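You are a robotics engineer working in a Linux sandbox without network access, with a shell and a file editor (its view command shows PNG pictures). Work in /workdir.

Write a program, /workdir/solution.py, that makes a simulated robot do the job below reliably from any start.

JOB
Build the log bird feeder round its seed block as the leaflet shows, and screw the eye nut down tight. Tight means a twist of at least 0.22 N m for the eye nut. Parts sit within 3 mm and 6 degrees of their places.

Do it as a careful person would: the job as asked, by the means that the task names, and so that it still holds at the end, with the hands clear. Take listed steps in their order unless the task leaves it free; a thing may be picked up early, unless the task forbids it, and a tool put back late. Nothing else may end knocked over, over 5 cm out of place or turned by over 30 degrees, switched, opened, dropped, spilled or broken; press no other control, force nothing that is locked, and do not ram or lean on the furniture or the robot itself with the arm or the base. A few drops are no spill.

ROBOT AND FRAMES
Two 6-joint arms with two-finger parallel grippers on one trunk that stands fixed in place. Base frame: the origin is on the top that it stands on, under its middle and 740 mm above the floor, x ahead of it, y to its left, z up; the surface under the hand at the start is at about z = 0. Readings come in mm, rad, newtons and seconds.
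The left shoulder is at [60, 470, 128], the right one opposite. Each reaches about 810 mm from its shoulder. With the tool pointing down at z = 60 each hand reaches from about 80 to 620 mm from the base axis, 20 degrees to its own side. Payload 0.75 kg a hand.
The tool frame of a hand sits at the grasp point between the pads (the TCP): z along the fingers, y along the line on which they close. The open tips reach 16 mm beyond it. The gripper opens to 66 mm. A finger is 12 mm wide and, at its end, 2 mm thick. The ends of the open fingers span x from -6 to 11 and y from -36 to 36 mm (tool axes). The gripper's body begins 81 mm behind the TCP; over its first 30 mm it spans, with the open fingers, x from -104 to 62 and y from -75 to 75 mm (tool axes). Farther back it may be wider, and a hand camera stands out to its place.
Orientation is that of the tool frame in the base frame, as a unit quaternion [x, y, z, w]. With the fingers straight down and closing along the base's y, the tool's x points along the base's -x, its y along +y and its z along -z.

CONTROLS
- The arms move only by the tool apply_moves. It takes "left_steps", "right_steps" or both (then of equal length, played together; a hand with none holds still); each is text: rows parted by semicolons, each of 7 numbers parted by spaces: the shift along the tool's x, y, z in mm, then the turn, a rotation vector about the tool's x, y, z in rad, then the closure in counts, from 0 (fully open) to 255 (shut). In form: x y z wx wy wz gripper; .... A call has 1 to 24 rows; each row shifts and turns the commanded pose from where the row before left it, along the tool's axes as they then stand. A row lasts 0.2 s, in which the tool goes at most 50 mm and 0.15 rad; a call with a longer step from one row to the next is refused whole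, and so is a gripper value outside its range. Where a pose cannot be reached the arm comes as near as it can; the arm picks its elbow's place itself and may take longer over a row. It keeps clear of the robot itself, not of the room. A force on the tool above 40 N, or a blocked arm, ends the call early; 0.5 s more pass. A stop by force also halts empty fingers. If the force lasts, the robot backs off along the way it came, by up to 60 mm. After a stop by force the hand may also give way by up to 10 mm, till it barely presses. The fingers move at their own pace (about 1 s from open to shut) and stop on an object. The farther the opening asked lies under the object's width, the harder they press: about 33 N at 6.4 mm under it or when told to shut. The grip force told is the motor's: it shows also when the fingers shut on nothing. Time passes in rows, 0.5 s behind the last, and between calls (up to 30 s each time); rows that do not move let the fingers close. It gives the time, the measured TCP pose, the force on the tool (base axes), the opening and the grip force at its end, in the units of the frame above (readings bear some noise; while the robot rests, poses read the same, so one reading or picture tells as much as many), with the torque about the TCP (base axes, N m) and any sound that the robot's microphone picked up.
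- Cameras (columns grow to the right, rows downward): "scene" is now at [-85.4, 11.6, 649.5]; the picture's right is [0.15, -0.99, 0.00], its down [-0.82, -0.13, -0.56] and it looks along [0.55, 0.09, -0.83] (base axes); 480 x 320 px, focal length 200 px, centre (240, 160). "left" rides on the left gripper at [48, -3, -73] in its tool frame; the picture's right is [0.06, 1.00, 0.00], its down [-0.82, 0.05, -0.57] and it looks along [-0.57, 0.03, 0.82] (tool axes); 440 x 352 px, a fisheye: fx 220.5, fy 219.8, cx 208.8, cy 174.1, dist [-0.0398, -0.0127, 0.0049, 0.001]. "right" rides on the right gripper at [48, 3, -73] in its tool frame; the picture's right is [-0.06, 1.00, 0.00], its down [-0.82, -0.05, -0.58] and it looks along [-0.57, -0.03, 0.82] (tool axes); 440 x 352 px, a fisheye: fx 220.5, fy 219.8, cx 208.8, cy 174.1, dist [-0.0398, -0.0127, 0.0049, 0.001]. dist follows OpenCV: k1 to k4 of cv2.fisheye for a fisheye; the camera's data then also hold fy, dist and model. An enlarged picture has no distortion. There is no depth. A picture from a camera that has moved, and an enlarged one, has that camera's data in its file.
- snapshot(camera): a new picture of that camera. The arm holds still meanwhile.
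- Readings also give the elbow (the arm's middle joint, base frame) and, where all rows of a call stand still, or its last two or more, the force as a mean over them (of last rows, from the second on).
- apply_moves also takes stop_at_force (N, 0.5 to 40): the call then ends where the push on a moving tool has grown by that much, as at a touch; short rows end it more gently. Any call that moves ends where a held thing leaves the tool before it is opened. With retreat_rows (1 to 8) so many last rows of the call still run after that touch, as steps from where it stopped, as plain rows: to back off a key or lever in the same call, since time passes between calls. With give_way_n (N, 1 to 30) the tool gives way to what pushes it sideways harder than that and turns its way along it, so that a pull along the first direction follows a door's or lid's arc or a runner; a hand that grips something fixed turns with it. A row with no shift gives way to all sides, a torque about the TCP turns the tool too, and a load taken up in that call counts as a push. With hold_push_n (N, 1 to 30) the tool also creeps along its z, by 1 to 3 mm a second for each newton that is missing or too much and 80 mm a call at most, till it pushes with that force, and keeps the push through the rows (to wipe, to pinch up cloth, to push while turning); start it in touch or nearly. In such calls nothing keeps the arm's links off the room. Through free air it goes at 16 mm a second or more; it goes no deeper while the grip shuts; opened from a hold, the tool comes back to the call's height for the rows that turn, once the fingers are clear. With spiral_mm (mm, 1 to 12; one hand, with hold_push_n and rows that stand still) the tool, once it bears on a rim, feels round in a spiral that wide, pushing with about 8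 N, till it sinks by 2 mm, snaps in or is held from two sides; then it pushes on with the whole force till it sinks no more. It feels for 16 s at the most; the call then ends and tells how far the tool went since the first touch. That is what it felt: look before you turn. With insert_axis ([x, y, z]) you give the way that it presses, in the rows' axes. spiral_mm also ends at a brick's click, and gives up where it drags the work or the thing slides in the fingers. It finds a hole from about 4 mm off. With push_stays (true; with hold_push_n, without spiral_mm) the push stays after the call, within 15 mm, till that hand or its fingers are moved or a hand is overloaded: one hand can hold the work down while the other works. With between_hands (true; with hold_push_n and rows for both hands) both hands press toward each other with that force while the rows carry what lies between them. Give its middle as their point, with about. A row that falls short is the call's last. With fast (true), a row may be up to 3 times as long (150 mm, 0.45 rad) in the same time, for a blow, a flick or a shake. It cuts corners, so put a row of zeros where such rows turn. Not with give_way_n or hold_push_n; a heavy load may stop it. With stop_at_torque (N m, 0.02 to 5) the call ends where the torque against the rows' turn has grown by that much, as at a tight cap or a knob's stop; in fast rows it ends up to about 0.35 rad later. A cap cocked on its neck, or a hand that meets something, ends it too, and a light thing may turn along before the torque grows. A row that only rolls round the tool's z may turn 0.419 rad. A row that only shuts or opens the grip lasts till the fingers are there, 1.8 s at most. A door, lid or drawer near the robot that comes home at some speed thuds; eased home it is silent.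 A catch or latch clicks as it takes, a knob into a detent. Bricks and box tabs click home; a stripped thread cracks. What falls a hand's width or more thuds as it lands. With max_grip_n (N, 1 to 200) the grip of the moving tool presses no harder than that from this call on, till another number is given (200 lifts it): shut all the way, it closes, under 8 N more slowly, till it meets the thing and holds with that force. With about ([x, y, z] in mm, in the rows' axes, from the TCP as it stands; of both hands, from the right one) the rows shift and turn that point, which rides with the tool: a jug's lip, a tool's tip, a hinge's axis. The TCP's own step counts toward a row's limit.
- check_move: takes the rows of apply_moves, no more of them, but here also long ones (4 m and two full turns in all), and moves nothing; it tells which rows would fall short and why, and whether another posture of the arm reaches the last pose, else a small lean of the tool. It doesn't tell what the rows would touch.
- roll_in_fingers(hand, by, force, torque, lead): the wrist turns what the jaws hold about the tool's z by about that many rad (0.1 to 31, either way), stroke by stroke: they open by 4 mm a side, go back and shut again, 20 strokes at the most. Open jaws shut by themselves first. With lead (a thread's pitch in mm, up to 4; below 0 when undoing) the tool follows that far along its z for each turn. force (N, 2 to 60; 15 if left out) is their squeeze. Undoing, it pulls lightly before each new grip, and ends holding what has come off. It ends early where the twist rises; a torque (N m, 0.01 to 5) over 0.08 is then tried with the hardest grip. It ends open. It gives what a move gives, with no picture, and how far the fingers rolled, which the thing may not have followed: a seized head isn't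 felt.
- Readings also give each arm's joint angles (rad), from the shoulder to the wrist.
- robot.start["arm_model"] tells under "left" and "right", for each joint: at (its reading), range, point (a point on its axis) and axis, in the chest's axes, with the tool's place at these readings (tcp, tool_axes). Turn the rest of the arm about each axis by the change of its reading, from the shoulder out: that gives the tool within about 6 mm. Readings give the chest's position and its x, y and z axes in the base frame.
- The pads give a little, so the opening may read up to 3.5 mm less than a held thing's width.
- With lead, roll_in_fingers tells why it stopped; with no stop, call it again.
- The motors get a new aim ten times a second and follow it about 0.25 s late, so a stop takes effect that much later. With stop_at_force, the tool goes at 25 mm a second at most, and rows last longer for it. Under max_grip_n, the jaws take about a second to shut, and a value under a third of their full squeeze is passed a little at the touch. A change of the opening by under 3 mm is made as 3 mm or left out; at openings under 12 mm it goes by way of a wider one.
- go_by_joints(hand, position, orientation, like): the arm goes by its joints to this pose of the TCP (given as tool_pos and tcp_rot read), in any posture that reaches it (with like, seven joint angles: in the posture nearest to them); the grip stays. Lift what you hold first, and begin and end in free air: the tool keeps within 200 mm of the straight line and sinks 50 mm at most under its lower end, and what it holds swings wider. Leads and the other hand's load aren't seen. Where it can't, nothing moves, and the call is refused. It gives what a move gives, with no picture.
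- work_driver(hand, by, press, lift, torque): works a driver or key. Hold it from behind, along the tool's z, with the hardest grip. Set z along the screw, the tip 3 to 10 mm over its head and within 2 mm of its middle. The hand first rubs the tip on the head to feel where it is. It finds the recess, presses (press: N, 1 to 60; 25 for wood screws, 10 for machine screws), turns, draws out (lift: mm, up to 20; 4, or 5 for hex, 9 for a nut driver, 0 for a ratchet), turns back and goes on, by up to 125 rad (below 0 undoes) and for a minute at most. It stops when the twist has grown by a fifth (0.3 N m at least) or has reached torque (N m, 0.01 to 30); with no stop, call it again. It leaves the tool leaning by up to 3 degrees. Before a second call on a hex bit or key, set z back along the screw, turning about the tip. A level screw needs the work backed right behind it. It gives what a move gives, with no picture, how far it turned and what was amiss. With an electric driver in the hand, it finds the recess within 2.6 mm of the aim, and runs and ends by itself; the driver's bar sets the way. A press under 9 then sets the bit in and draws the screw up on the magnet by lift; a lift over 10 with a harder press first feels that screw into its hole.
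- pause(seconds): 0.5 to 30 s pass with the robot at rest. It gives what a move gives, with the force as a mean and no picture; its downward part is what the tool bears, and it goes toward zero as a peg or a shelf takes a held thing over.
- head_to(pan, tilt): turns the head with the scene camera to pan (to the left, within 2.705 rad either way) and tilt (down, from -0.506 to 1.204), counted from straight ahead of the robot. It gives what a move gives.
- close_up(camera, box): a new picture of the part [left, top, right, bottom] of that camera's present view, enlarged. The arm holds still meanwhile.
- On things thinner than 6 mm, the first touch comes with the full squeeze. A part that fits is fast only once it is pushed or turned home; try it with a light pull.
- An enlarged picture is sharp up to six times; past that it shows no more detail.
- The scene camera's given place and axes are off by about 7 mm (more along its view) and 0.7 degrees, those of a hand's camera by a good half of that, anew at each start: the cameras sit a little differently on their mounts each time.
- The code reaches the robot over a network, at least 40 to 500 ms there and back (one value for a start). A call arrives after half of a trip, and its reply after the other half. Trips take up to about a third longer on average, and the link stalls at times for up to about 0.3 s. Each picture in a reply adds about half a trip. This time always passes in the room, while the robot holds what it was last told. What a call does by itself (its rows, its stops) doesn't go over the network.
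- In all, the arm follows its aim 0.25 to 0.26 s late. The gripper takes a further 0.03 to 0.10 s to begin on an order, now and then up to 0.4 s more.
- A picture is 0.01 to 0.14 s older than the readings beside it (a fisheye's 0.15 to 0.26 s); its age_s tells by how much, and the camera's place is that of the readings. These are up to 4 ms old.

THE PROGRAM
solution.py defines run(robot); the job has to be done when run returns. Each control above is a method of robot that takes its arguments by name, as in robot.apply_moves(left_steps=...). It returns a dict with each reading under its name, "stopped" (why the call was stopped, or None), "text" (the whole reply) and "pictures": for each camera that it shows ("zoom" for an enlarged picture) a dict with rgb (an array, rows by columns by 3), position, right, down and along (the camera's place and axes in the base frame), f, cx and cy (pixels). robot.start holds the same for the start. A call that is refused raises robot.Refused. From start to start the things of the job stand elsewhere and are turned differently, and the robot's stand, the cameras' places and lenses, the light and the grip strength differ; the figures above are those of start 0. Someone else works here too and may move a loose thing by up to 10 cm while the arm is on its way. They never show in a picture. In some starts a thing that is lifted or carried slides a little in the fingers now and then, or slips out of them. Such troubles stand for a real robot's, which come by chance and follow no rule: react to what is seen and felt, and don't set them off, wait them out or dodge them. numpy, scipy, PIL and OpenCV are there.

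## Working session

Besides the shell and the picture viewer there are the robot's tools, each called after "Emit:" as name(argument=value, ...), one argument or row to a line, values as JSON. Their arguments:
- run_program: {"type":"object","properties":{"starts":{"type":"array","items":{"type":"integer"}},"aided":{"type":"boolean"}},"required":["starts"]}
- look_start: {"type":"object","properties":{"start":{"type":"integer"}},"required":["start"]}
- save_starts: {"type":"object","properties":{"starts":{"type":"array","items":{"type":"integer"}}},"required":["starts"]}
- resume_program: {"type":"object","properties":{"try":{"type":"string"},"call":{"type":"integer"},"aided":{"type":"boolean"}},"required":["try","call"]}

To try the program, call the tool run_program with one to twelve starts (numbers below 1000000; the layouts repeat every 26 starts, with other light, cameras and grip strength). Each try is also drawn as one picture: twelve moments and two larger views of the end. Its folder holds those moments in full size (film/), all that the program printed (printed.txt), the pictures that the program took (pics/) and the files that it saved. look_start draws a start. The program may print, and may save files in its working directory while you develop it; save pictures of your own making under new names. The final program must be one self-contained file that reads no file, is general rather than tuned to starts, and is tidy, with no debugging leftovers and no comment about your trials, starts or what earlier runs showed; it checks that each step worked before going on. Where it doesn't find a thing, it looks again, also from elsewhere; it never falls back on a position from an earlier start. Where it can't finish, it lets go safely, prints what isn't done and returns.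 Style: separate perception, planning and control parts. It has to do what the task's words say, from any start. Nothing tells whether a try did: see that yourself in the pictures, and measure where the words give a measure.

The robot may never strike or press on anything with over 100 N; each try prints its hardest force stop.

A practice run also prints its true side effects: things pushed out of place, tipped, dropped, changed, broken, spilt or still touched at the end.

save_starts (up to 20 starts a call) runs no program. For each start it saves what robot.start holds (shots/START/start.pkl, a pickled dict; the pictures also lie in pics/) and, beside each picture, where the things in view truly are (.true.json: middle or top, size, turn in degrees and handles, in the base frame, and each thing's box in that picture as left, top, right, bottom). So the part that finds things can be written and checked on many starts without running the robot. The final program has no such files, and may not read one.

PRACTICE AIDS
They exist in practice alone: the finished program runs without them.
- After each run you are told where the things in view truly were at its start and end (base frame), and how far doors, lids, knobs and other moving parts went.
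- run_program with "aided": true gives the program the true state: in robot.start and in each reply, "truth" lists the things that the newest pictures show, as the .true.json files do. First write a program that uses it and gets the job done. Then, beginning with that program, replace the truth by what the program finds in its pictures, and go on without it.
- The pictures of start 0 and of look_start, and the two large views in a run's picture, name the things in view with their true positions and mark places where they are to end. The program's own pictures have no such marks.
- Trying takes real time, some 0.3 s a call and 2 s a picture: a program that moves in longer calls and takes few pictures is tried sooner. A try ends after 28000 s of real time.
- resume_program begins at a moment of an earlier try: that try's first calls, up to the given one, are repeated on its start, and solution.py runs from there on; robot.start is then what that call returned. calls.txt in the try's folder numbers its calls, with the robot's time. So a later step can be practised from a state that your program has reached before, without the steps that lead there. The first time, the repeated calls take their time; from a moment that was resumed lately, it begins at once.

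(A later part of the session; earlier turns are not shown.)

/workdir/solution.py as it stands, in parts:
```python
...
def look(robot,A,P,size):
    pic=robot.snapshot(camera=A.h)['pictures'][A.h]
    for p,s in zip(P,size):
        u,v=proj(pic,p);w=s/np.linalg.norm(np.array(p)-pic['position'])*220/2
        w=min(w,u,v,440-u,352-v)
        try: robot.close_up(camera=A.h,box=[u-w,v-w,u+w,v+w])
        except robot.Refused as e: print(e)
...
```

View /workdir/m.png

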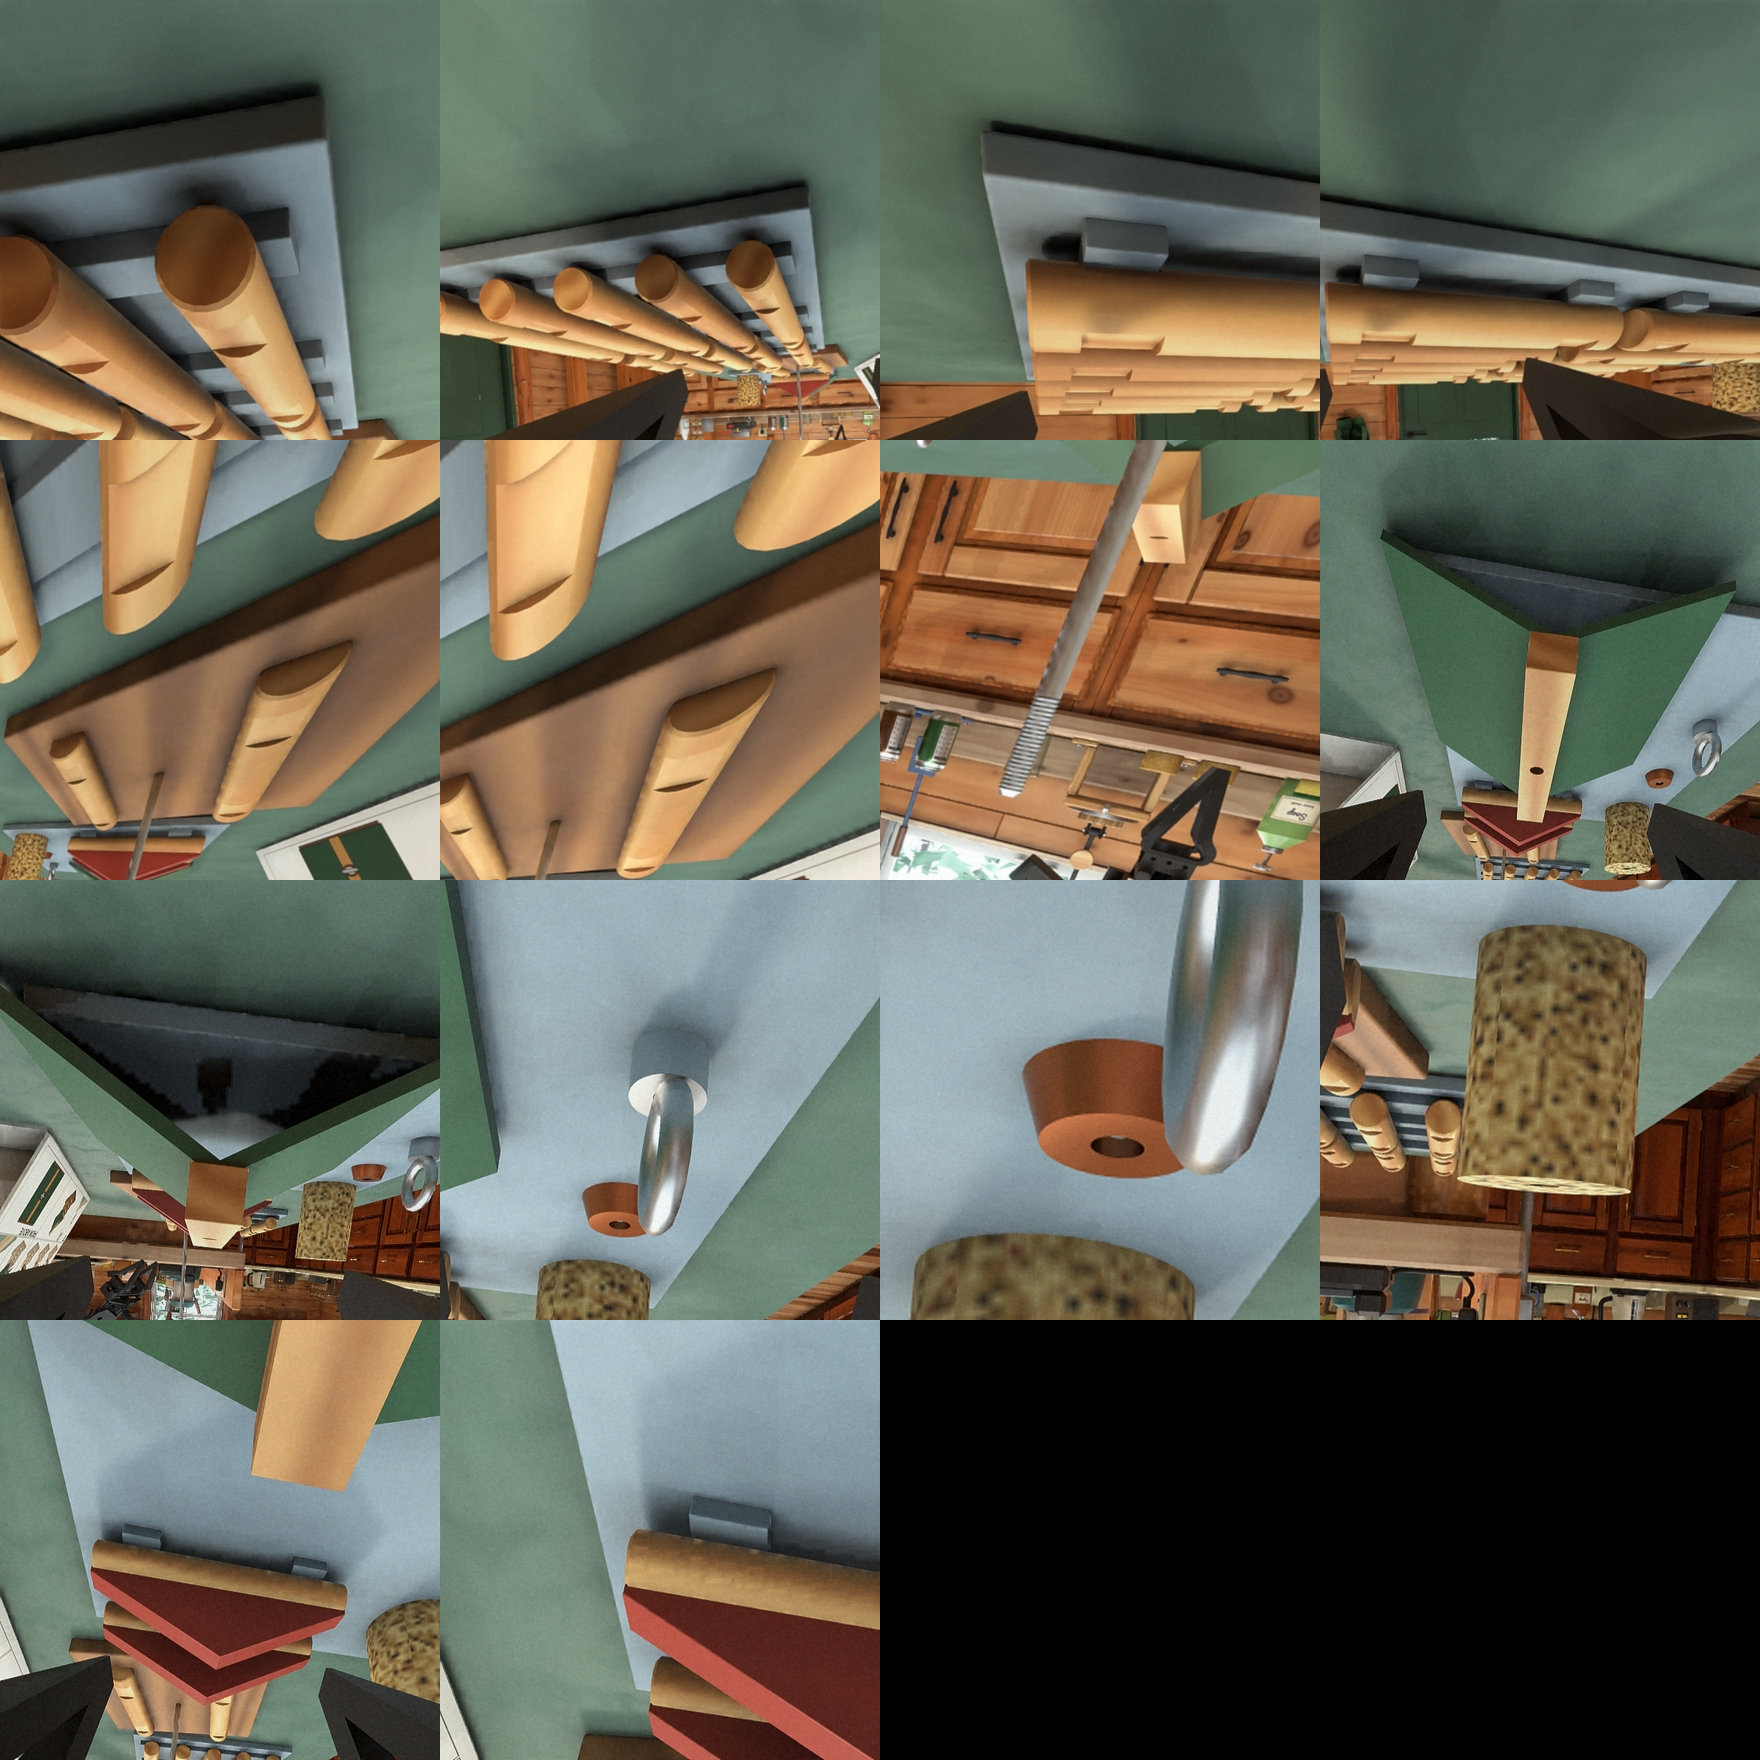

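```bash
cd /workdir
mkdir -p src; cat > src/a_geometry.py <<'E'
"""Build the log bird feeder round its seed block and screw the eye nut tight.

The file has five parts: geometry and part shapes, perception (fitting the shapes to
pictures), planning (grasps, reach, free paths), control (moving the arms) and the job.
Lengths are in mm; a pose is a 4 x 4 matrix.
"""
import itertools

import cv2
import numpy as np
from scipy.spatial import ConvexHull, cKDTree
from scipy.spatial.transform import Rotation

# ======================================================================================
# Geometry
# ======================================================================================

X, Y, Z = np.eye(3)
DEG = np.pi / 180


def unit(v):
    v = np.asarray(v, float)
    return v / np.maximum(np.linalg.norm(v, axis=-1, keepdims=True), 1e-12)


def rotation(vector):
    return cv2.Rodrigues(np.asarray(vector, float))[0]


def rotvec(matrix):
    return Rotation.from_matrix(matrix[:3, :3]).as_rotvec()


def pose(position=(0, 0, 0), axes=None):
    out = np.eye(4)
    out[:3, 3] = position
    if axes is not None:
        out[:3, :3] = axes
    return out


def shift(x=0.0, y=0.0, z=0.0):
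    return pose((x, y, z))


def turn(axis, degrees):
    return pose(axes=rotation(np.asarray(axis, float) * degrees * DEG))


def inverse(p):
    return pose(-p[:3, :3].T @ p[:3, 3], p[:3, :3].T)


def carry(p, points):
    """The points, given in the frame of pose p, in p's parent frame."""
    return np.asarray(points, float) @ p[:3, :3].T + p[:3, 3]


def nudge(p, twist):
    """Pose p shifted by twist[:3] and turned by twist[3:] about its own origin."""
    return pose(p[:3, 3] + twist[:3], rotation(twist[3:]) @ p[:3, :3])


def offset(p, origin):
    """The twist that nudges pose origin onto pose p."""
    return np.concatenate([p[:3, 3] - origin[:3, 3], rotvec(p[:3, :3] @ origin[:3, :3].T)])


def apart(p, q):
    """Distance in mm and angle in degrees between two poses."""
    twist = offset(p, q)
    return np.linalg.norm(twist[:3]), np.linalg.norm(twist[3:]) / DEG


def axes_from(z, x):
    """Right-handed axes with the given z, and their x as near as can be to the given one."""
    z = unit(z)
    x = unit(np.asarray(x, float) - z * np.dot(x, z))
    return np.column_stack([x, np.cross(z, x), z])


def tilt_of(direction):
    """The angle in degrees between a direction and straight up."""
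    return np.arccos(np.clip(unit(direction)[2], -1, 1)) / DEG


def heading(direction):
    return np.arctan2(direction[1], direction[0]) / DEG


def wrapped(degrees, period=360.0):
    return (degrees + period / 2) % period - period / 2


class Solid:
    """A convex piece of one material: the hull of some corner points."""

    def __init__(self, corners, material):
        hull = ConvexHull(corners)
        self.material = material
        self.corners = hull.points[hull.vertices]
        self.triangles = hull.points[hull.simplices]
        self.triangle_normals = hull.equations[:, :3]
        _, first = np.unique(np.round(hull.equations, 4) + 0.0, axis=0, return_index=True)
        self.planes = hull.equations[first]
        self.low, self.high = hull.min_bound, hull.max_bound
        self.edges = []
        for a, others in enumerate(hull.neighbors):
            for k, b in enumerate(others):
                normals = hull.equations[[a, b], :3]
                if a < b and normals[0] @ normals[1] < 0.9999:
                    self.edges.append((*hull.points[np.delete(hull.simplices[a], k)], *normals))

    def depth(self, points):
        """How far the points lie inside (negative outside)."""
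        return -(points @ self.planes[:, :3].T + self.planes[:, 3]).max(axis=1)

    def entry(self, eye, rays):
        """For each ray from the eye, the multiple of it at which it enters (inf: it misses)."""
        gap = -(self.planes[:, :3] @ eye + self.planes[:, 3])
        rate = rays @ self.planes[:, :3].T
        rate[np.abs(rate) < 1e-9] = 1e-9
        reach = gap / rate
        enter = np.where(rate < 0, reach, 0).max(axis=1)
        leave = np.where(rate > 0, reach, np.inf).min(axis=1)
        return np.where(enter < leave, enter, np.inf)


class Shape:
    """A union of solids, sampled for its visible edges and for its skin."""

    def __init__(self, solids, marks=(), step=3.0):
        self.solids = solids
        self.corners = np.vstack([s.corners for s in solids])
        self.low, self.high = self.corners.min(axis=0), self.corners.max(axis=0)
        self._sample_edges(marks, step)
        self._sample_skin(step)

    def _covered(self, points, own):
        inside = np.zeros(len(points), bool)
        for solid in self.solids:
            if solid is not own:
                inside |= solid.depth(points) > 0
        return inside

    def _sample_edges(self, marks, step):
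        """Each sample: point, tangent, the two face normals, its length and its material."""
        blocks = []
        for solid in [*self.solids, None]:
            rows = []
            for a, b, n1, n2 in (solid.edges if solid else marks):
                length = np.linalg.norm(b - a)
                count = max(1, int(round(length / step)))
                for t in (np.arange(count) + 0.5) / count:
                    rows.append([*(a + t * (b - a)), *unit(b - a), *n1, *n2, length / count,
                                 solid.material if solid else ANY])
            if rows:
                rows = np.array(rows)
                point, n1, n2 = rows[:, 0:3], rows[:, 6:9], rows[:, 9:12]
                if solid:
                    rows = rows[~self._covered(point + 0.3 * n1 - 0.1 * n2, solid)
                                & ~self._covered(point + 0.3 * n2 - 0.1 * n1, solid)]
                blocks.append(rows)
        rows = np.vstack(blocks)
        self.points, self.tangents = rows[:, 0:3], rows[:, 3:6]
        self.normals = rows[:, 6:9], rows[:, 9:12]
        self.lengths, self.materials = rows[:, 12], rows[:, 13].astype(int)
        self.sharp = (np.sum(rows[:, 6:9] * rows[:, 9:12], axis=1) < 0.8) | (self.materials == ANY)

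    def _sample_skin(self, step):
        random = np.random.default_rng(0)
        blocks = []
        for solid in self.solids:
            a, b, c = solid.triangles.transpose(1, 0, 2)
            area = np.linalg.norm(np.cross(b - a, c - a), axis=1) / 2
            pick = random.choice(len(area), int(4 * area.sum() / step ** 2) + 8, p=area / area.sum())
            points = np.einsum('nk,nkj->nj', random.dirichlet([1, 1, 1], len(pick)), solid.triangles[pick])
            normals = solid.triangle_normals[pick]
            rows = np.column_stack([points, normals, np.full(len(pick), solid.material)])
            blocks.append(rows[~self._covered(points + 0.3 * normals, solid)])
        rows = np.vstack(blocks)
        rows = rows[np.sort(np.unique(np.floor(rows[:, :3] / step), axis=0, return_index=True)[1])]
        rows = random.permutation(rows)
        self.skin, self.skin_normals, self.skin_materials = rows[:, :3], rows[:, 3:6], rows[:, 6].astype(int)

    def outline(self, eye):
        """Indices of the edge samples that face the eye, and which of them are silhouette."""
        toward = eye - self.points
        front = [np.sum(toward * n, axis=1) > 0 for n in self.normals]
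        rim = front[0] != front[1]
        index = np.flatnonzero(rim | (self.sharp & front[0]))
        return index, rim[index]

    def entry(self, eye, rays):
        """The multiple of each ray at which it first meets the shape, and the material there."""
        nearest = np.full(len(rays), np.inf)
        material = np.full(len(rays), ANY)
        safe = np.where(np.abs(rays) < 1e-9, 1e-9, rays)

        def through_box(box, among):
            a, b = (box.low - eye) / safe[among], (box.high - eye) / safe[among]
            leave = np.maximum(a, b).min(axis=1)
            return among[(np.minimum(a, b).max(axis=1) <= leave) & (leave > 0)]

        near = through_box(self, np.arange(len(rays)))
        for solid in self.solids if len(near) else ():
            index = through_box(solid, near)
            if len(index):
                reach = solid.entry(eye, rays[index])
                closer = reach < nearest[index]
                nearest[index[closer]], material[index[closer]] = reach[closer], solid.material
        return nearest, material


def block(low, high):
    return np.array(list(itertools.product(*zip(low, high))), float)


def circle(radius, count=32):
    angle = (np.arange(count) + 0.5) * 2 * np.pi / count
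    return radius * np.column_stack([np.cos(angle), np.sin(angle)])


def extrude(section, axis, start, end):
    """Corners of a prism: a 2-D section in the other two axes, drawn along one axis."""
    return np.vstack([np.insert(np.asarray(section, float), axis, at, axis=1) for at in (start, end)])


def rim_marks(radius, height, facing):
    """The rim of a round hole in a level face, as edges."""
    ring = np.insert(circle(radius, 20), 2, height, axis=1)
    return [(a, b, facing * Z, facing * Z) for a, b in zip(ring, np.roll(ring, 1, axis=0))]


E
cat > src/b_shapes.py <<'E'
# ======================================================================================
# The shapes of the parts
# ======================================================================================

WOOD, BOARD, RED, COPPER, SEED, ROOFING, STEEL, TRAY, MAT, PAPER, BLACK, ANY = range(12)

DIM = dict(log_r=11.0, log_half=67.5, notch_at=45.0, notch_half=11.5, flat=8.25,
           floor_half=85.0, floor_top=14.0, sill_z=14.0, rod_r=3.0, rod_top=206.0, thread_z=186.0,
           seed_r=27.0, seed_half=37.5, seed_bore=5.0,
           gable_t=6.0, gable_half=66.0, gable_eave=13.0, gable_top=50.5,
           ridge_w=10.0, ridge_half=80.0, ridge_h=20.0, roof_half=80.0, roof_w=88.0, roof_drop=74.0, roof_t=5.0,
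           roof_z=19.0, roof_hole=5.0,
           collar_r0=14.0, collar_r1=10.0, collar_h=9.0, collar_bore=3.7,
           boss_r=9.0, boss_h=11.0, ring_r=14.5, ring_t=3.5, ring_z=26.0)


def log_pieces(top_notches=True, lower=-np.inf):
    """Corner sets of a log along x, with a flat notch above and below near each end."""
    d = DIM
    whole = circle(d['log_r'])
    cut = []
    for a, b in zip(whole, np.roll(whole, -1, axis=0)):
        top = d['flat'] if top_notches else np.inf
        if -d['flat'] <= a[1] <= top:
            cut.append(a)
        for level in (-d['flat'], top):
            if (a[1] - level) * (b[1] - level) < 0:
                cut.append(a + (b - a) * (level - a[1]) / (b[1] - a[1]))
    inner, outer = d['notch_at'] - d['notch_half'], d['notch_at'] + d['notch_half']
    stops = [-d['log_half'], -outer, -inner, inner, outer, d['log_half']]
    pieces = [extrude(cut if k % 2 else whole, 0, stops[k], stops[k + 1]) for k in range(5)]
    for piece in pieces:
        piece[:, 2] = np.maximum(piece[:, 2], lower)
    return pieces


def log_shape():
    return Shape([Solid(p, WOOD) for p in log_pieces()])


def gable_shape():
    d = DIM
    h = d['gable_half']
    board = extrude([(-h, 0), (h, 0), (h, d['gable_eave']), (0, d['gable_top']), (-h, d['gable_eave'])],
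                    1, -d['gable_t'], d['gable_t'])
    return Shape([Solid(p, WOOD) for p in log_pieces(top_notches=False)] + [Solid(board, RED)])


def floor_shape():
    d = DIM
    h = d['floor_half']
    solids = [Solid(block((-h, -h, 0), (h, h, d['floor_top'])), BOARD),
              Solid(extrude(circle(d['rod_r'], 16), 2, d['floor_top'], d['rod_top']), STEEL)]
    for side in (-1, 1):
        solids += [Solid(p + (0, side * d['notch_at'], d['sill_z']), WOOD)
                   for p in log_pieces(lower=d['floor_top'] - d['sill_z'] - 0.5)]
    return Shape(solids)


def seed_shape():
    d = DIM
    h = d['seed_half']
    return Shape([Solid(extrude(circle(d['seed_r'], 48), 2, -h, h), SEED)],
                 rim_marks(d['seed_bore'], h, 1) + rim_marks(d['seed_bore'], -h, -1))


def roof_shape():
    """The ridge runs along x; the origin is the middle of the hole in its top face."""
    d = DIM
    solids = [Solid(block((-d['ridge_half'], -d['ridge_w'], -d['ridge_h']), (d['ridge_half'], d['ridge_w'], 0)), WOOD)]
    inner = np.array([d['ridge_w'], -d['roof_z']])
    slope = unit(np.array([d['roof_w'], -d['roof_drop'] + 0.87 * d['roof_t']]) - inner)
    down = np.array([slope[1], -slope[0]]) * d['roof_t']
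    outer = inner + slope * (d['roof_w'] - inner[0]) / slope[0]
    for side in (-1, 1):
        section = np.array([inner, outer, outer + down, inner + down]) * (side, 1)
        solids.append(Solid(extrude(section, 0, -d['roof_half'], d['roof_half']), ROOFING))
    return Shape(solids, rim_marks(d['roof_hole'], 0, 1))


def collar_shape():
    """The origin is the middle of the wide face."""
    d = DIM
    cone = np.vstack([np.insert(circle(d['collar_r0']), 2, 0, axis=1),
                      np.insert(circle(d['collar_r1']), 2, d['collar_h'], axis=1)])
    return Shape([Solid(cone, COPPER)],
                 rim_marks(d['collar_bore'], d['collar_h'], 1) + rim_marks(d['collar_bore'], 0, -1), step=2.0)


def nut_shape():
    """The origin is the mouth of the thread; the ring stands in the x-z plane."""
    d = DIM
    solids = [Solid(extrude(circle(d['boss_r']), 2, 0, d['boss_h']), STEEL)]
    tube = np.insert(circle(d['ring_t'], 16), 2, 0, axis=1) + (d['ring_r'], 0, 0)
    cuts = [carry(shift(z=d['ring_z']) @ turn(Y, a), tube) for a in np.linspace(0, 360, 25)]
    solids += [Solid(np.vstack(pair), STEEL) for pair in zip(cuts, cuts[1:])]
    return Shape(solids, step=2.0)


E
cat > dev.py <<'E'
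"""development loader: exec the src modules into one namespace"""
import glob,os,json,pickle,sys,time
_src=''.join(open(f).read() for f in sorted(glob.glob('/workdir/src/*.py')))
open('/tmp/all_src.py','w').write(_src)
exec(compile(_src,'/tmp/all_src.py','exec'))
np.set_printoptions(precision=2,suppress=True,linewidth=220)
def load_pic(path):
    d=json.load(open(path.replace('.png','.json')))
    d={k:(np.array(v) if isinstance(v,list) else v) for k,v in d.items()}
    d['rgb']=cv2.imread(path)[:,:,::-1].copy()
    return d
def grid(ims,cols,out='/workdir/m.png'):
    h=max(i.shape[0] for i in ims);w=max(i.shape[1] for i in ims)
    M=np.zeros((h*((len(ims)+cols-1)//cols),w*cols,3),np.uint8)
    for k,i in enumerate(ims): M[k//cols*h:k//cols*h+i.shape[0],k%cols*w:k%cols*w+i.shape[1]]=i
    cv2.imwrite(out,M)
E
python3 - <<'E'
from dev import *
for f in (log_shape,gable_shape,floor_shape,seed_shape,roof_shape,collar_shape,nut_shape):
    t=time.time();s=f();print(f.__name__,len(s.points),len(s.skin),s.low,s.high,round(time.time()-t,2))
E
```

```text
log_shape 1400 1105 [-67.5  -10.95 -10.95] [67.5  10.95 10.95] 0.04
gable_shape 1320 2076 [-67.5  -10.95 -10.95] [67.5  10.95 50.5 ] 0.06
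floor_shape 2920 8195 [-85. -85.   0.] [ 85.  85. 206.] 0.16
seed_shape 1336 2001 [-26.94 -26.94 -37.5 ] [26.94 26.94 37.5 ] 0.03
roof_shape 760 9431 [-80.   -88.   -73.84] [80. 88.  0.] 0.05
collar_shape 264 409 [-13.93 -13.93   0.  ] [13.93 13.93  9.  ] 0.01
nut_shape 922 723 [-17.93  -8.96   0.  ] [17.93  8.96 43.93] 0.09
```

```bash
cd /workdir; cat > src/c_vision.py <<'E'
# ======================================================================================
# Perception: pictures, and fitting shapes to them
# ======================================================================================

def information(shift_sigma, turn_sigma):
    """The weight of a belief about a pose that is good to so many mm and degrees."""
    sigma = np.concatenate([np.broadcast_to(shift_sigma, 3), np.broadcast_to(turn_sigma, 3) * DEG])
    return np.diag(1 / sigma ** 2)


class Body:
    """A rigid thing whose pose is kept relative to a parent body, or to the robot's base."""

    def __init__(self, local, shape=None, parent=None):
        self.local, self.shape, self.parent = local, shape, parent

    @property
    def pose(self):
        return self.local if self.parent is None else self.parent.pose @ self.local

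    @pose.setter
    def pose(self, value):
        self.local = value if self.parent is None else inverse(self.parent.pose) @ value

    @property
    def position(self):
        return self.pose[:3, 3]

    def attach(self, parent):
        where = self.pose
        self.parent = parent
        self.pose = where

    def rides_on(self, other):
        return self is other or (self.parent is not None and self.parent.rides_on(other))


def given_pose(picture):
    axes = axes_from(picture['along'], picture['right'])
    return pose(picture['position'], axes)


class View(Body):
    """A picture with its lens. As a body it has x to the right, y down and z ahead."""

    def __init__(self, picture, local, parent=None):
        super().__init__(local, parent=parent)
        self.rgb = picture['rgb'].astype(np.float32)
        self.size = np.array(self.rgb.shape[1::-1])
        self.focal = np.array([picture['f'], picture.get('fy', picture['f'])])
        self.centre = np.array([picture['cx'], picture['cy']]) - 0.5
        self.distortion = picture.get('dist')
        self.smooth = cv2.GaussianBlur(self.rgb, (0, 0), 0.7)

    def _radius(self, angle):
        return angle * np.polyval([*self.distortion[::-1], 1], angle ** 2)

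    def project(self, points):
        """Pixels of points given in the base frame."""
        local = carry(inverse(self.pose), points)
        if self.distortion is None:
            return self.centre + self.focal * local[..., :2] / np.maximum(local[..., 2:], 1e-3)
        off = np.maximum(np.linalg.norm(local[..., :2], axis=-1, keepdims=True), 1e-9)
        angle = np.minimum(np.arctan2(off, local[..., 2:]), 1.5)
        return self.centre + self.focal * local[..., :2] / off * self._radius(angle)

    def rays(self, pixels):
        """Unit directions, in the base frame, in which these pixels look."""
        flat = (np.asarray(pixels, float) - self.centre) / self.focal
        depth = np.ones_like(flat[..., :1])
        if self.distortion is not None:
            radius = np.maximum(np.linalg.norm(flat, axis=-1, keepdims=True), 1e-9)
            table = np.linspace(0, 1.5, 300)
            angle = np.interp(radius, self._radius(table), table)
            flat, depth = flat / radius * np.sin(angle), np.cos(angle)
        return unit(np.concatenate([flat, depth], axis=-1) @ self.pose[:3, :3].T)

    def on_level(self, pixels, height):
        """Where the rays of these pixels meet a level plane."""
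        rays = self.rays(pixels)
        return self.position + rays * (height - self.position[2]) / np.minimum(rays[..., 2:], -1e-3)

    def shows(self, pixels, border=3):
        inside = np.all((pixels >= border) & (pixels <= self.size - 1 - border), axis=-1)
        if self.distortion is not None:
            inside &= np.linalg.norm((pixels - self.centre) / self.focal, axis=-1) < 0.97
        return inside

    def sample(self, image, pixels):
        """Values of an image of this view's size at a 2-D array of pixels."""
        return cv2.remap(image, pixels.astype(np.float32), None, cv2.INTER_LINEAR, borderMode=cv2.BORDER_REPLICATE)


def first_hit(bodies, eye, rays):
    """The multiple of each ray at which it first meets one of the bodies, and the material."""
    nearest, material = np.full(len(rays), np.inf), np.full(len(rays), ANY)
    for body in bodies:
        into = inverse(body.pose)
        reach, stuff = body.shape.entry(carry(into, eye), rays @ into[:3, :3].T)
        closer = reach < nearest
        nearest[closer], material[closer] = reach[closer], stuff[closer]
    return nearest, material


class Trace:
    """The edges of some bodies that a view should show, and what it shows across them."""

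    STEP = 0.5

    def __init__(self, view, bodies, blockers, reach):
        self.view, self.bodies = view, bodies
        eye = view.position
        owner, local, points, tangents, lengths, rims, materials, outward = ([] for _ in range(8))
        for k, body in enumerate(bodies):
            where, shape = body.pose, body.shape
            index, rim = shape.outline(carry(inverse(where), eye))
            owner.append(np.full(len(index), k))
            local.append(shape.points[index])
            points.append(carry(where, shape.points[index]))
            tangents.append(shape.tangents[index] @ where[:3, :3].T)
            outward.append((shape.normals[0][index] + shape.normals[1][index]) @ where[:3, :3].T)
            lengths.append(shape.lengths[index])
            materials.append(shape.materials[index])
            rims.append(rim)
        owner, local, points, tangents, lengths, rims, materials, outward = (
            np.concatenate(a) for a in (owner, local, points, tangents, lengths, rims, materials, outward))
        pixels = view.project(points)
        along = (view.project(points + 0.1 * tangents) - pixels) * 10
        across = unit(along[:, ::-1] * (1, -1))
        across *= np.where(np.sum(across * (view.project(points + 0.1 * outward) - pixels), axis=1) < 0, -1, 1)[:, None]
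        span = np.linalg.norm(along, axis=1) * lengths
        keep = np.flatnonzero(view.shows(pixels) & (span > 0.2))
        rays = points[keep] + 0.15 * outward[keep] - eye
        keep = keep[first_hit(blockers, eye, rays)[0] > 1 - 0.8 / np.linalg.norm(rays, axis=1)]
        self.owner, self.local, self.rim, self.materials = owner[keep], local[keep], rims[keep], materials[keep]
        self.pixels, self.across, self.span = pixels[keep], across[keep], np.minimum(span[keep], 8.0)
        self.offsets = np.arange(-reach - 1, reach + 1.01, self.STEP)
        self.strength = self._edge_strength() if len(keep) else np.zeros((0, len(self.offsets)))

    def _edge_strength(self):
        """How sharply the colour changes at each offset across each edge sample."""
        line = self.pixels[:, None] + self.offsets[None, :, None] * self.across[:, None]
        along = (self.across[:, ::-1] * (1, -1) * np.maximum(self.span, 2.5)[:, None])[:, None]
        colour = np.mean([self.view.sample(self.view.smooth, line + t * along) for t in (-0.4, -0.13, 0.13, 0.4)], axis=0)
        change = np.gradient(colour, self.STEP, axis=1)
        grey = change.mean(axis=2, keepdims=True)
        level = np.sqrt(colour.mean(axis=(1, 2)) + 10)[:, None]
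        return np.sqrt(grey[..., 0] ** 2 + 2 * np.sum((change - grey) ** 2, axis=2)) / level

    def points(self):
        points = np.empty_like(self.local)
        for k, body in enumerate(self.bodies):
            points[self.owner == k] = carry(body.pose, self.local[self.owner == k])
        return points

    def match(self, points, slack):
        """For each sample, how far off the best nearby edge of the picture is, and its weight."""
        now = np.sum((self.view.project(points) - self.pixels) * self.across, axis=1)
        left, mid, right = self.strength[:, :-2], self.strength[:, 1:-1], self.strength[:, 2:]
        peak = (mid > left) & (mid >= right)
        place = self.offsets[1:-1] + self.STEP * np.where(peak, (right - left) / (2 * (2 * mid - left - right) + 1e-9), 0)
        error = place - now[:, None]
        merit = peak * mid ** 2 / (mid ** 2 + 0.5 ** 2) * np.minimum(mid, 3) ** 0.3 * np.exp(-0.5 * (error / slack) ** 2)
        best = np.arange(len(points)), merit.argmax(axis=1)
        return error[best], np.minimum(merit[best], 1)

    def gradients(self, points):
        """How far each sample moves across its edge, in pixels per mm along the base axes."""
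        pixels = self.view.project(points)
        return np.column_stack([np.sum((self.view.project(points + 0.01 * axis) - pixels) * self.across, axis=1)
                                for axis in np.eye(3)]) * 100


class Fit:
    """Moves the free bodies (things, hands, cameras) until the shapes lie on the pictures' edges.

    free maps each such body to the information of the belief that it is where it now is.
    """

    EDGE_NOISE = 2.0

    def __init__(self, views, bodies, free, blockers=()):
        self.views, self.bodies, self.free = views, list(bodies), free
        self.blockers = [*self.bodies, *(b for b in blockers if b not in self.bodies)]
        self.belief = {body: body.local for body in free}
        self.traces, self.covariance = [], None

    def run(self, slacks=(4.0, 2.0, 1.0)):
        for slack in slacks:
            self.traces = [Trace(view, self.bodies, self.blockers, 2.5 * slack) for view in self.views]
            self.traces = [trace for trace in self.traces if len(trace.local)]
            for tighter in (1.0, 1.0, 0.8, 0.6):
                self._step(slack * tighter)
        return self

    def _step(self, slack):
        size = 6 * len(self.free)
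        normal, gradient = np.zeros((size, size)), np.zeros(size)
        for k, (body, weight) in enumerate(self.free.items()):
            part = slice(6 * k, 6 * k + 6)
            believed = self.belief[body] if body.parent is None else body.parent.pose @ self.belief[body]
            normal[part, part] += weight
            gradient[part] += weight @ offset(believed, body.pose)
        for trace in self.traces:
            points = trace.points()
            error, merit = trace.match(points, slack)
            slope = trace.gradients(points)
            jacobian = np.zeros((len(points), size))
            for k, body in enumerate(self.free):
                sign = np.array([b.rides_on(body) for b in trace.bodies], float)[trace.owner] - trace.view.rides_on(body)
                jacobian[:, 6 * k:6 * k + 6] = sign[:, None] * np.hstack([slope, np.cross(points - body.position, slope)])
            weight = merit * trace.span / 4 / (self.EDGE_NOISE * max(1, slack / 2)) ** 2
            normal += jacobian.T @ (jacobian * weight[:, None])
            gradient += jacobian.T @ (weight * error)
        self.covariance = np.linalg.inv(normal)
        steps = (self.covariance @ gradient).reshape(-1, 6)
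        for body, step in zip(self.free, steps):
            body.pose = nudge(body.pose, step)

    def support(self, body):
        """The share of a body's outline that lies on edges, and its visible length in pixels."""
        good = total = 0.0
        for trace in self.traces:
            mine = (trace.owner == trace.bodies.index(body)) & trace.rim
            merit = trace.match(trace.points(), 1.2)[1]
            good += np.sum((merit * trace.span)[mine])
            total += np.sum(trace.span[mine])
        return good / max(total, 1), total

    def spread(self, body):
        """The standard deviations of a free body's twist."""
        k = 6 * list(self.free).index(body)
        return np.sqrt(np.diag(self.covariance)[k:k + 6])


E
cat >> dev.py <<'E'
def overlay(view,bodies,blockers=(),S=2,crop=None):
    im=cv2.resize(view.rgb[:,:,::-1].clip(0,255).astype(np.uint8),None,fx=S,fy=S,interpolation=cv2.INTER_CUBIC)
    tr=Trace(view,list(bodies),[*bodies,*[b for b in blockers if b not in bodies]],3)
    if len(tr.local):
        e,m=tr.match(tr.points(),1.2)
        for p,a,s,mm in zip(tr.pixels,tr.across,tr.span,m):
            t=a[::-1]*(1,-1)*s*0.25
            c=(255,255,0) if mm>0.4 else (255,0,255)
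            cv2.line(im,tuple((((p-t+.5)*S-.5)*16).astype(int)),tuple((((p+t+.5)*S-.5)*16).astype(int)),c,1,cv2.LINE_AA,4)
    if crop is not None: im=im[int(crop[1]*S):int(crop[3]*S),int(crop[0]*S):int(crop[2]*S)]
    return im
def P6(p): return np.r_[p[:3,3],Rotation.from_matrix(p[:3,:3]).as_euler('ZYX',degrees=True)]
E
cat > t1.py <<'E'
from dev import *
sh={k:globals()[k+'_shape']() for k in 'log gable floor seed roof collar nut'.split()}
def at(k,x,y,z,yaw,pitch=0): return Body(shift(x,y,z)@turn(Z,yaw)@turn(Y,pitch),sh[k])
B=[at('floor',447,13,0,99),at('seed',591,172,48.5,0),at('gable',458,150,26,1),at('gable',458,194,26,1),at('roof',455,366,84,94),at('collar',590,262,11,0),at('nut',588,342,11,91)]
B+=[at('log',x,y,26,90) for x in (422,466,510,554,598) for y in (-184,-336)]
pics=[load_pic(f'runs/004_start1/pics/00{k}_zoom.png') for k in (1,2,3,5)]
head=Body(given_pose(pics[0]))
V=[View(p,np.eye(4),head) for p in pics]
t=time.time()
f=Fit(V,B,{head:information(7,.7)}).run((16,10,6,4,2))
print(offset(head.pose,given_pose(pics[0]))*[1,1,1,57,57,57],time.time()-t)
free={head:information(7,.7)}
for b in B: free[b]=information([.5,.5,.3],.5)
free[B[4]]=information(5,5);free[B[6]]=information([5,5,.3],[.3,.3,20])
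f=Fit(V,B,free).run((6,4,2,1))
for b in B: print(P6(b.pose),np.array(f.support(b)))
grid([overlay(v,B,S=1.8) for v in V],2)
E
python3 t1.py
```

```text
[ 3.11  1.1   0.8  -1.15  0.02 -0.32] 0.7906019687652588
[448.31  12.78   0.25  98.82  -0.25   1.48] [   0.84 1744.96]
[590.96 172.44  48.54   0.    -0.03   0.01] [  0.97 909.15]
[458.01 150.3   25.99   0.88   0.27   0.  ] [  0.99 962.91]
[457.61 194.47  25.89   0.84   0.23   0.14] [  1.   947.18]
[457.61 370.02  78.81  93.93   1.    -3.13] [   0.75 1377.58]
[589.79 262.44  10.99   0.    -0.1    0.03] [  0.99 253.01]
[587.59 342.59  10.99  81.67   0.    -0.05] [  0.82 470.7 ]
[ 421.74 -184.18   25.92   90.01   -0.03   -0.02] [  0.95 603.68]
[ 421.85 -336.12   25.97   90.08    0.03   -0.03] [  0.93 413.57]
[ 465.79 -184.12   25.92   90.05    0.04   -0.08] [  0.96 592.2 ]
[ 465.91 -336.17   26.     90.07   -0.01   -0.03] [  0.94 397.93]
[ 509.91 -184.12   25.96   90.05   -0.01   -0.03] [  0.93 578.19]
[ 509.96 -336.15   26.01   90.05    0.01   -0.04] [  0.95 383.63]
[ 554.05 -184.26   26.02   90.03   -0.1    -0.02] [  0.96 565.73]
[ 553.97 -336.08   26.     90.07    0.05   -0.05] [  0.93 370.32]
[ 598.06 -184.09   26.01   90.02   -0.07   -0.06] [  0.94 553.34]
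[ 598.09 -336.18   26.06   90.04   -0.09   -0.05] [  0.87 357.84]
```

View /workdir/m.png

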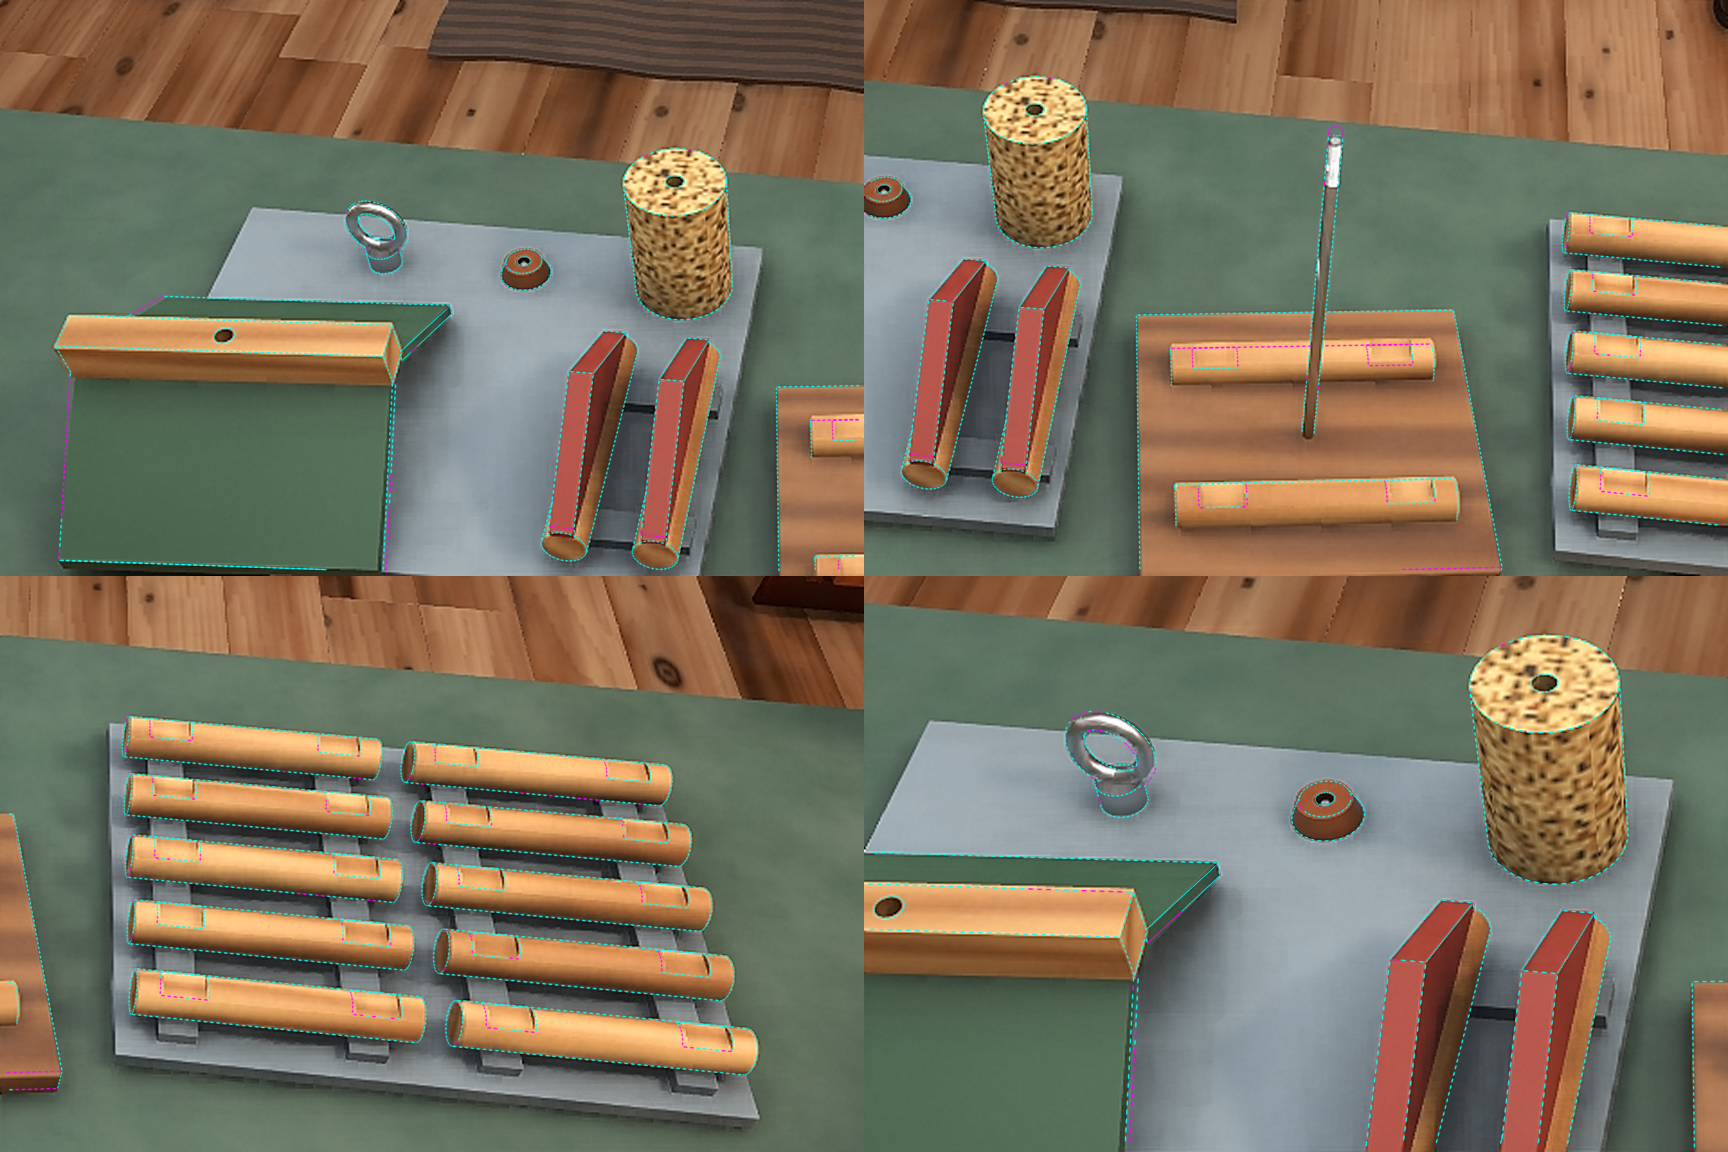

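```bash
cd /workdir; cat > src/f_kinematics.py <<'E'
# ======================================================================================
# Planning: the arm
# ======================================================================================

def about(axis, angles):
    """Rotation matrices about base axis 0, 1 or 2, for an array of angles."""
    a, b = (axis + 1) % 3, (axis + 2) % 3
    out = np.zeros((*np.shape(angles), 3, 3))
    out[..., axis, axis] = 1
    out[..., a, a] = out[..., b, b] = np.cos(angles)
    out[..., b, a] = np.sin(angles)
    out[..., a, b] = -np.sin(angles)
    return out


class Linkage:
    """One arm's links. Its joints: waist, shoulder, elbow, forearm roll, wrist pitch, wrist roll."""

    REAL = [0, 1, 3, 4, 5, 6]
    UPPER = np.array([60.0, 0.0, 300.0])
    FOREARM = 300.0
    HAND = 199.7

    def __init__(self, model, chest):
        self.shoulder = np.add(model['point'][1], chest)
        self.mirror = np.sign(model['axis'][0][2])
        self.signs = np.array([self.mirror, 1, 1, self.mirror, 1, self.mirror])
        self.low, self.high = np.array(model['range'])[self.REAL].T

    def frames(self, joints):
        """Elbow, wrist, tool pose and joint axes, for an array of postures."""
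        q = np.asarray(joints, float) * self.signs
        waist = about(2, q[..., 0])
        upper = waist @ about(1, q[..., 1])
        fore = upper @ about(1, q[..., 2]) @ about(2, q[..., 3])
        hand = fore @ about(1, q[..., 4]) @ about(2, q[..., 5])
        elbow = self.shoulder + upper @ self.UPPER
        wrist = elbow + fore[..., 2] * self.FOREARM
        tool = np.zeros((*q.shape[:-1], 4, 4))
        tool[..., :3, :3], tool[..., :3, 3], tool[..., 3, 3] = hand, wrist + hand[..., 2] * self.HAND, 1
        axes = np.stack([waist[..., 2], waist[..., 1], waist[..., 1], fore[..., 2], fore[..., 1], hand[..., 2]], axis=-2)
        return elbow, wrist, tool, axes * self.signs[:, None]

    def tool(self, joints):
        return self.frames(joints)[2]

    def jacobian(self, joints):
        """The tool's twist for a unit turn of each joint, as columns."""
        elbow, wrist, tool, axes = self.frames(joints)
        pivots = np.array([self.shoulder, self.shoulder, elbow, wrist, wrist, wrist])
        return np.vstack([np.cross(axes, tool[:3, 3] - pivots).T, axes.T])

    def postures(self, tools, flipped=False):
        """Joint angles for an array of tool poses, and how far the wrist is from the shoulder."""
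        wrist = tools[..., :3, 3] - tools[..., :3, 2] * self.HAND - self.shoulder
        stretch = np.linalg.norm(wrist, axis=-1)
        upper, lean = np.linalg.norm(self.UPPER), np.arctan2(self.UPPER[0], self.UPPER[2])
        bend = np.arccos(np.clip((stretch ** 2 - upper ** 2 - self.FOREARM ** 2) / (2 * upper * self.FOREARM), -1, 1))
        waist = np.arctan2(wrist[..., 1], wrist[..., 0])
        shoulder = (np.arctan2(np.hypot(wrist[..., 0], wrist[..., 1]), wrist[..., 2]) - lean
                    - np.arctan2(self.FOREARM * np.sin(bend), upper + self.FOREARM * np.cos(bend)))
        elbow = bend + lean
        rest = np.swapaxes(about(2, waist) @ about(1, shoulder + elbow), -1, -2) @ tools[..., :3, :3]
        side = -1 if flipped else 1
        joints = [waist, shoulder, elbow, np.arctan2(side * rest[..., 1, 2], side * rest[..., 0, 2]),
                  side * np.arccos(np.clip(rest[..., 2, 2], -1, 1)), np.arctan2(side * rest[..., 2, 1], -side * rest[..., 2, 0])]
        return np.stack(joints, axis=-1) * self.signs, stretch


E
cat > build.py <<'E'
"""build.py [test_file]: concatenate src (and a test file that overrides run) into solution.py"""
import glob,sys
src=''.join(open(f).read() for f in sorted(glob.glob('/workdir/src/*.py')))
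for f in sys.argv[1:]: src+='\n\n'+open(f).read()
open('/workdir/solution.py','w').write(src.rstrip()+'\n')
compile(src,'solution.py','exec')
E
mkdir -p exp; cat > exp/simple.py <<'E'
import pickle
np.set_printoptions(precision=2,suppress=True,linewidth=200)
class SArm:
    def __init__(s,robot,h):
        s.r=robot;s.h=h;s.link=Linkage(robot.start['arm_model'][h],robot.start['chest position']);s.upd(robot.start);s.cmd=s.T.copy();s.g=0
    def upd(s,d):
        s.d=d;s.T=pose(d[s.h+'_tool_pos'],Rotation.from_quat(d[s.h+'_tcp_rot']).as_matrix());s.q=np.array(d[s.h+'_joint angles'])[Linkage.REAL]
    def rows(s,poses,**k):
        rows=[]
        for p in poses:
            e=inverse(s.cmd)@p;rows.append(' '.join('%.4f'%v for v in [*e[:3,3],*rotvec(e)])+' %d'%s.g);s.cmd=p
        for i in range(0,len(rows),24): d=s.r.apply_moves(**{s.h+'_steps':';'.join(rows[i:i+24])},**k)
        s.upd(d)
        if d['stopped']: print('STOPPED',d['stopped'])
        return d
    def go(s,T):
        q0=s.link.postures(s.cmd)[0];q1,st=s.link.postures(T)
        if st>604: print('too far',st);return
        n=1
        while True:
            P=s.link.tool(np.linspace(q0,q1,n+1));g=np.array([apart(a,b) for a,b in zip(P,P[1:])])
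            if g[:,0].max()<40 and g[:,1].max()<8: break
            n+=1
        return s.rows(P[1:])
def tool_at(p,tilt,az,roll=0):
    return shift(*p)@turn(Z,az)@turn(Y,180-tilt)@turn(Z,roll)
E
cat > exp/e1.py <<'E'
def run(robot):
    L=SArm(robot,'left');R=SArm(robot,'right');log=[]
    def rec(A,tag,zoom=False):
        d=robot.close_up(camera=A.h,box=[120,30,300,210]) if zoom else robot.snapshot(camera=A.h)
        log.append(dict(h=A.h,tag=tag,cmd=A.cmd.copy(),T=A.T.copy(),q=A.q.copy(),F=A.d[A.h+'_contact_force'],M=A.d[A.h+'_torque'],t=A.d['t'],pic=list(d['pictures'].values())[0],keys=list(d)))
    L.go(tool_at([340,520,280],0,0));R.go(tool_at([340,-480,280],0,0))
    sc=[robot.close_up(camera='scene',box=b)['pictures']['zoom'] for b in ([120,100,255,190],[200,100,335,190],[280,100,415,190])]
    rnd=np.random.default_rng(1)
    for A,s in ((R,-1),(L,1)):
        for k in range(14):
            y=s*[380,330,300,250,200,150,140,130,150,200,260,300,250,320][k]
            p=[rnd.uniform(430,560),y+10,rnd.uniform(130,200) if s>0 else rnd.uniform(90,170)]
            if abs(y)<210: p[2]+=30
            az=heading(p-A.link.shoulder)+rnd.uniform(-40,40)
            A.go(tool_at(p,rnd.uniform(15,35),az,rnd.uniform(-30,30)));rec(A,'far')
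        T=tool_at([440,s*100+10,130],30,-s*70)
        A.go(T);rec(A,'base',True)
        for ax in range(3):
            for v in (1,1,1,2,2,-1,-1,-1,-2,-2,-2,-2,4):
                A.rows([shift(*np.eye(3)[ax]*v)@A.cmd]);rec(A,f'step{ax} {v}',True)
        print(robot.check_move(**{A.h+'_steps':'0 0 100 0 0 0 0;0 0 300 0 0 0 0'})['text'])
        A.go(tool_at([340,s*480,280],0,0))
    pickle.dump((sc,log,robot.start),open('data.pkl','wb'))
E
python3 build.py exp/simple.py exp/e1.py
```

```text
(no output)
```

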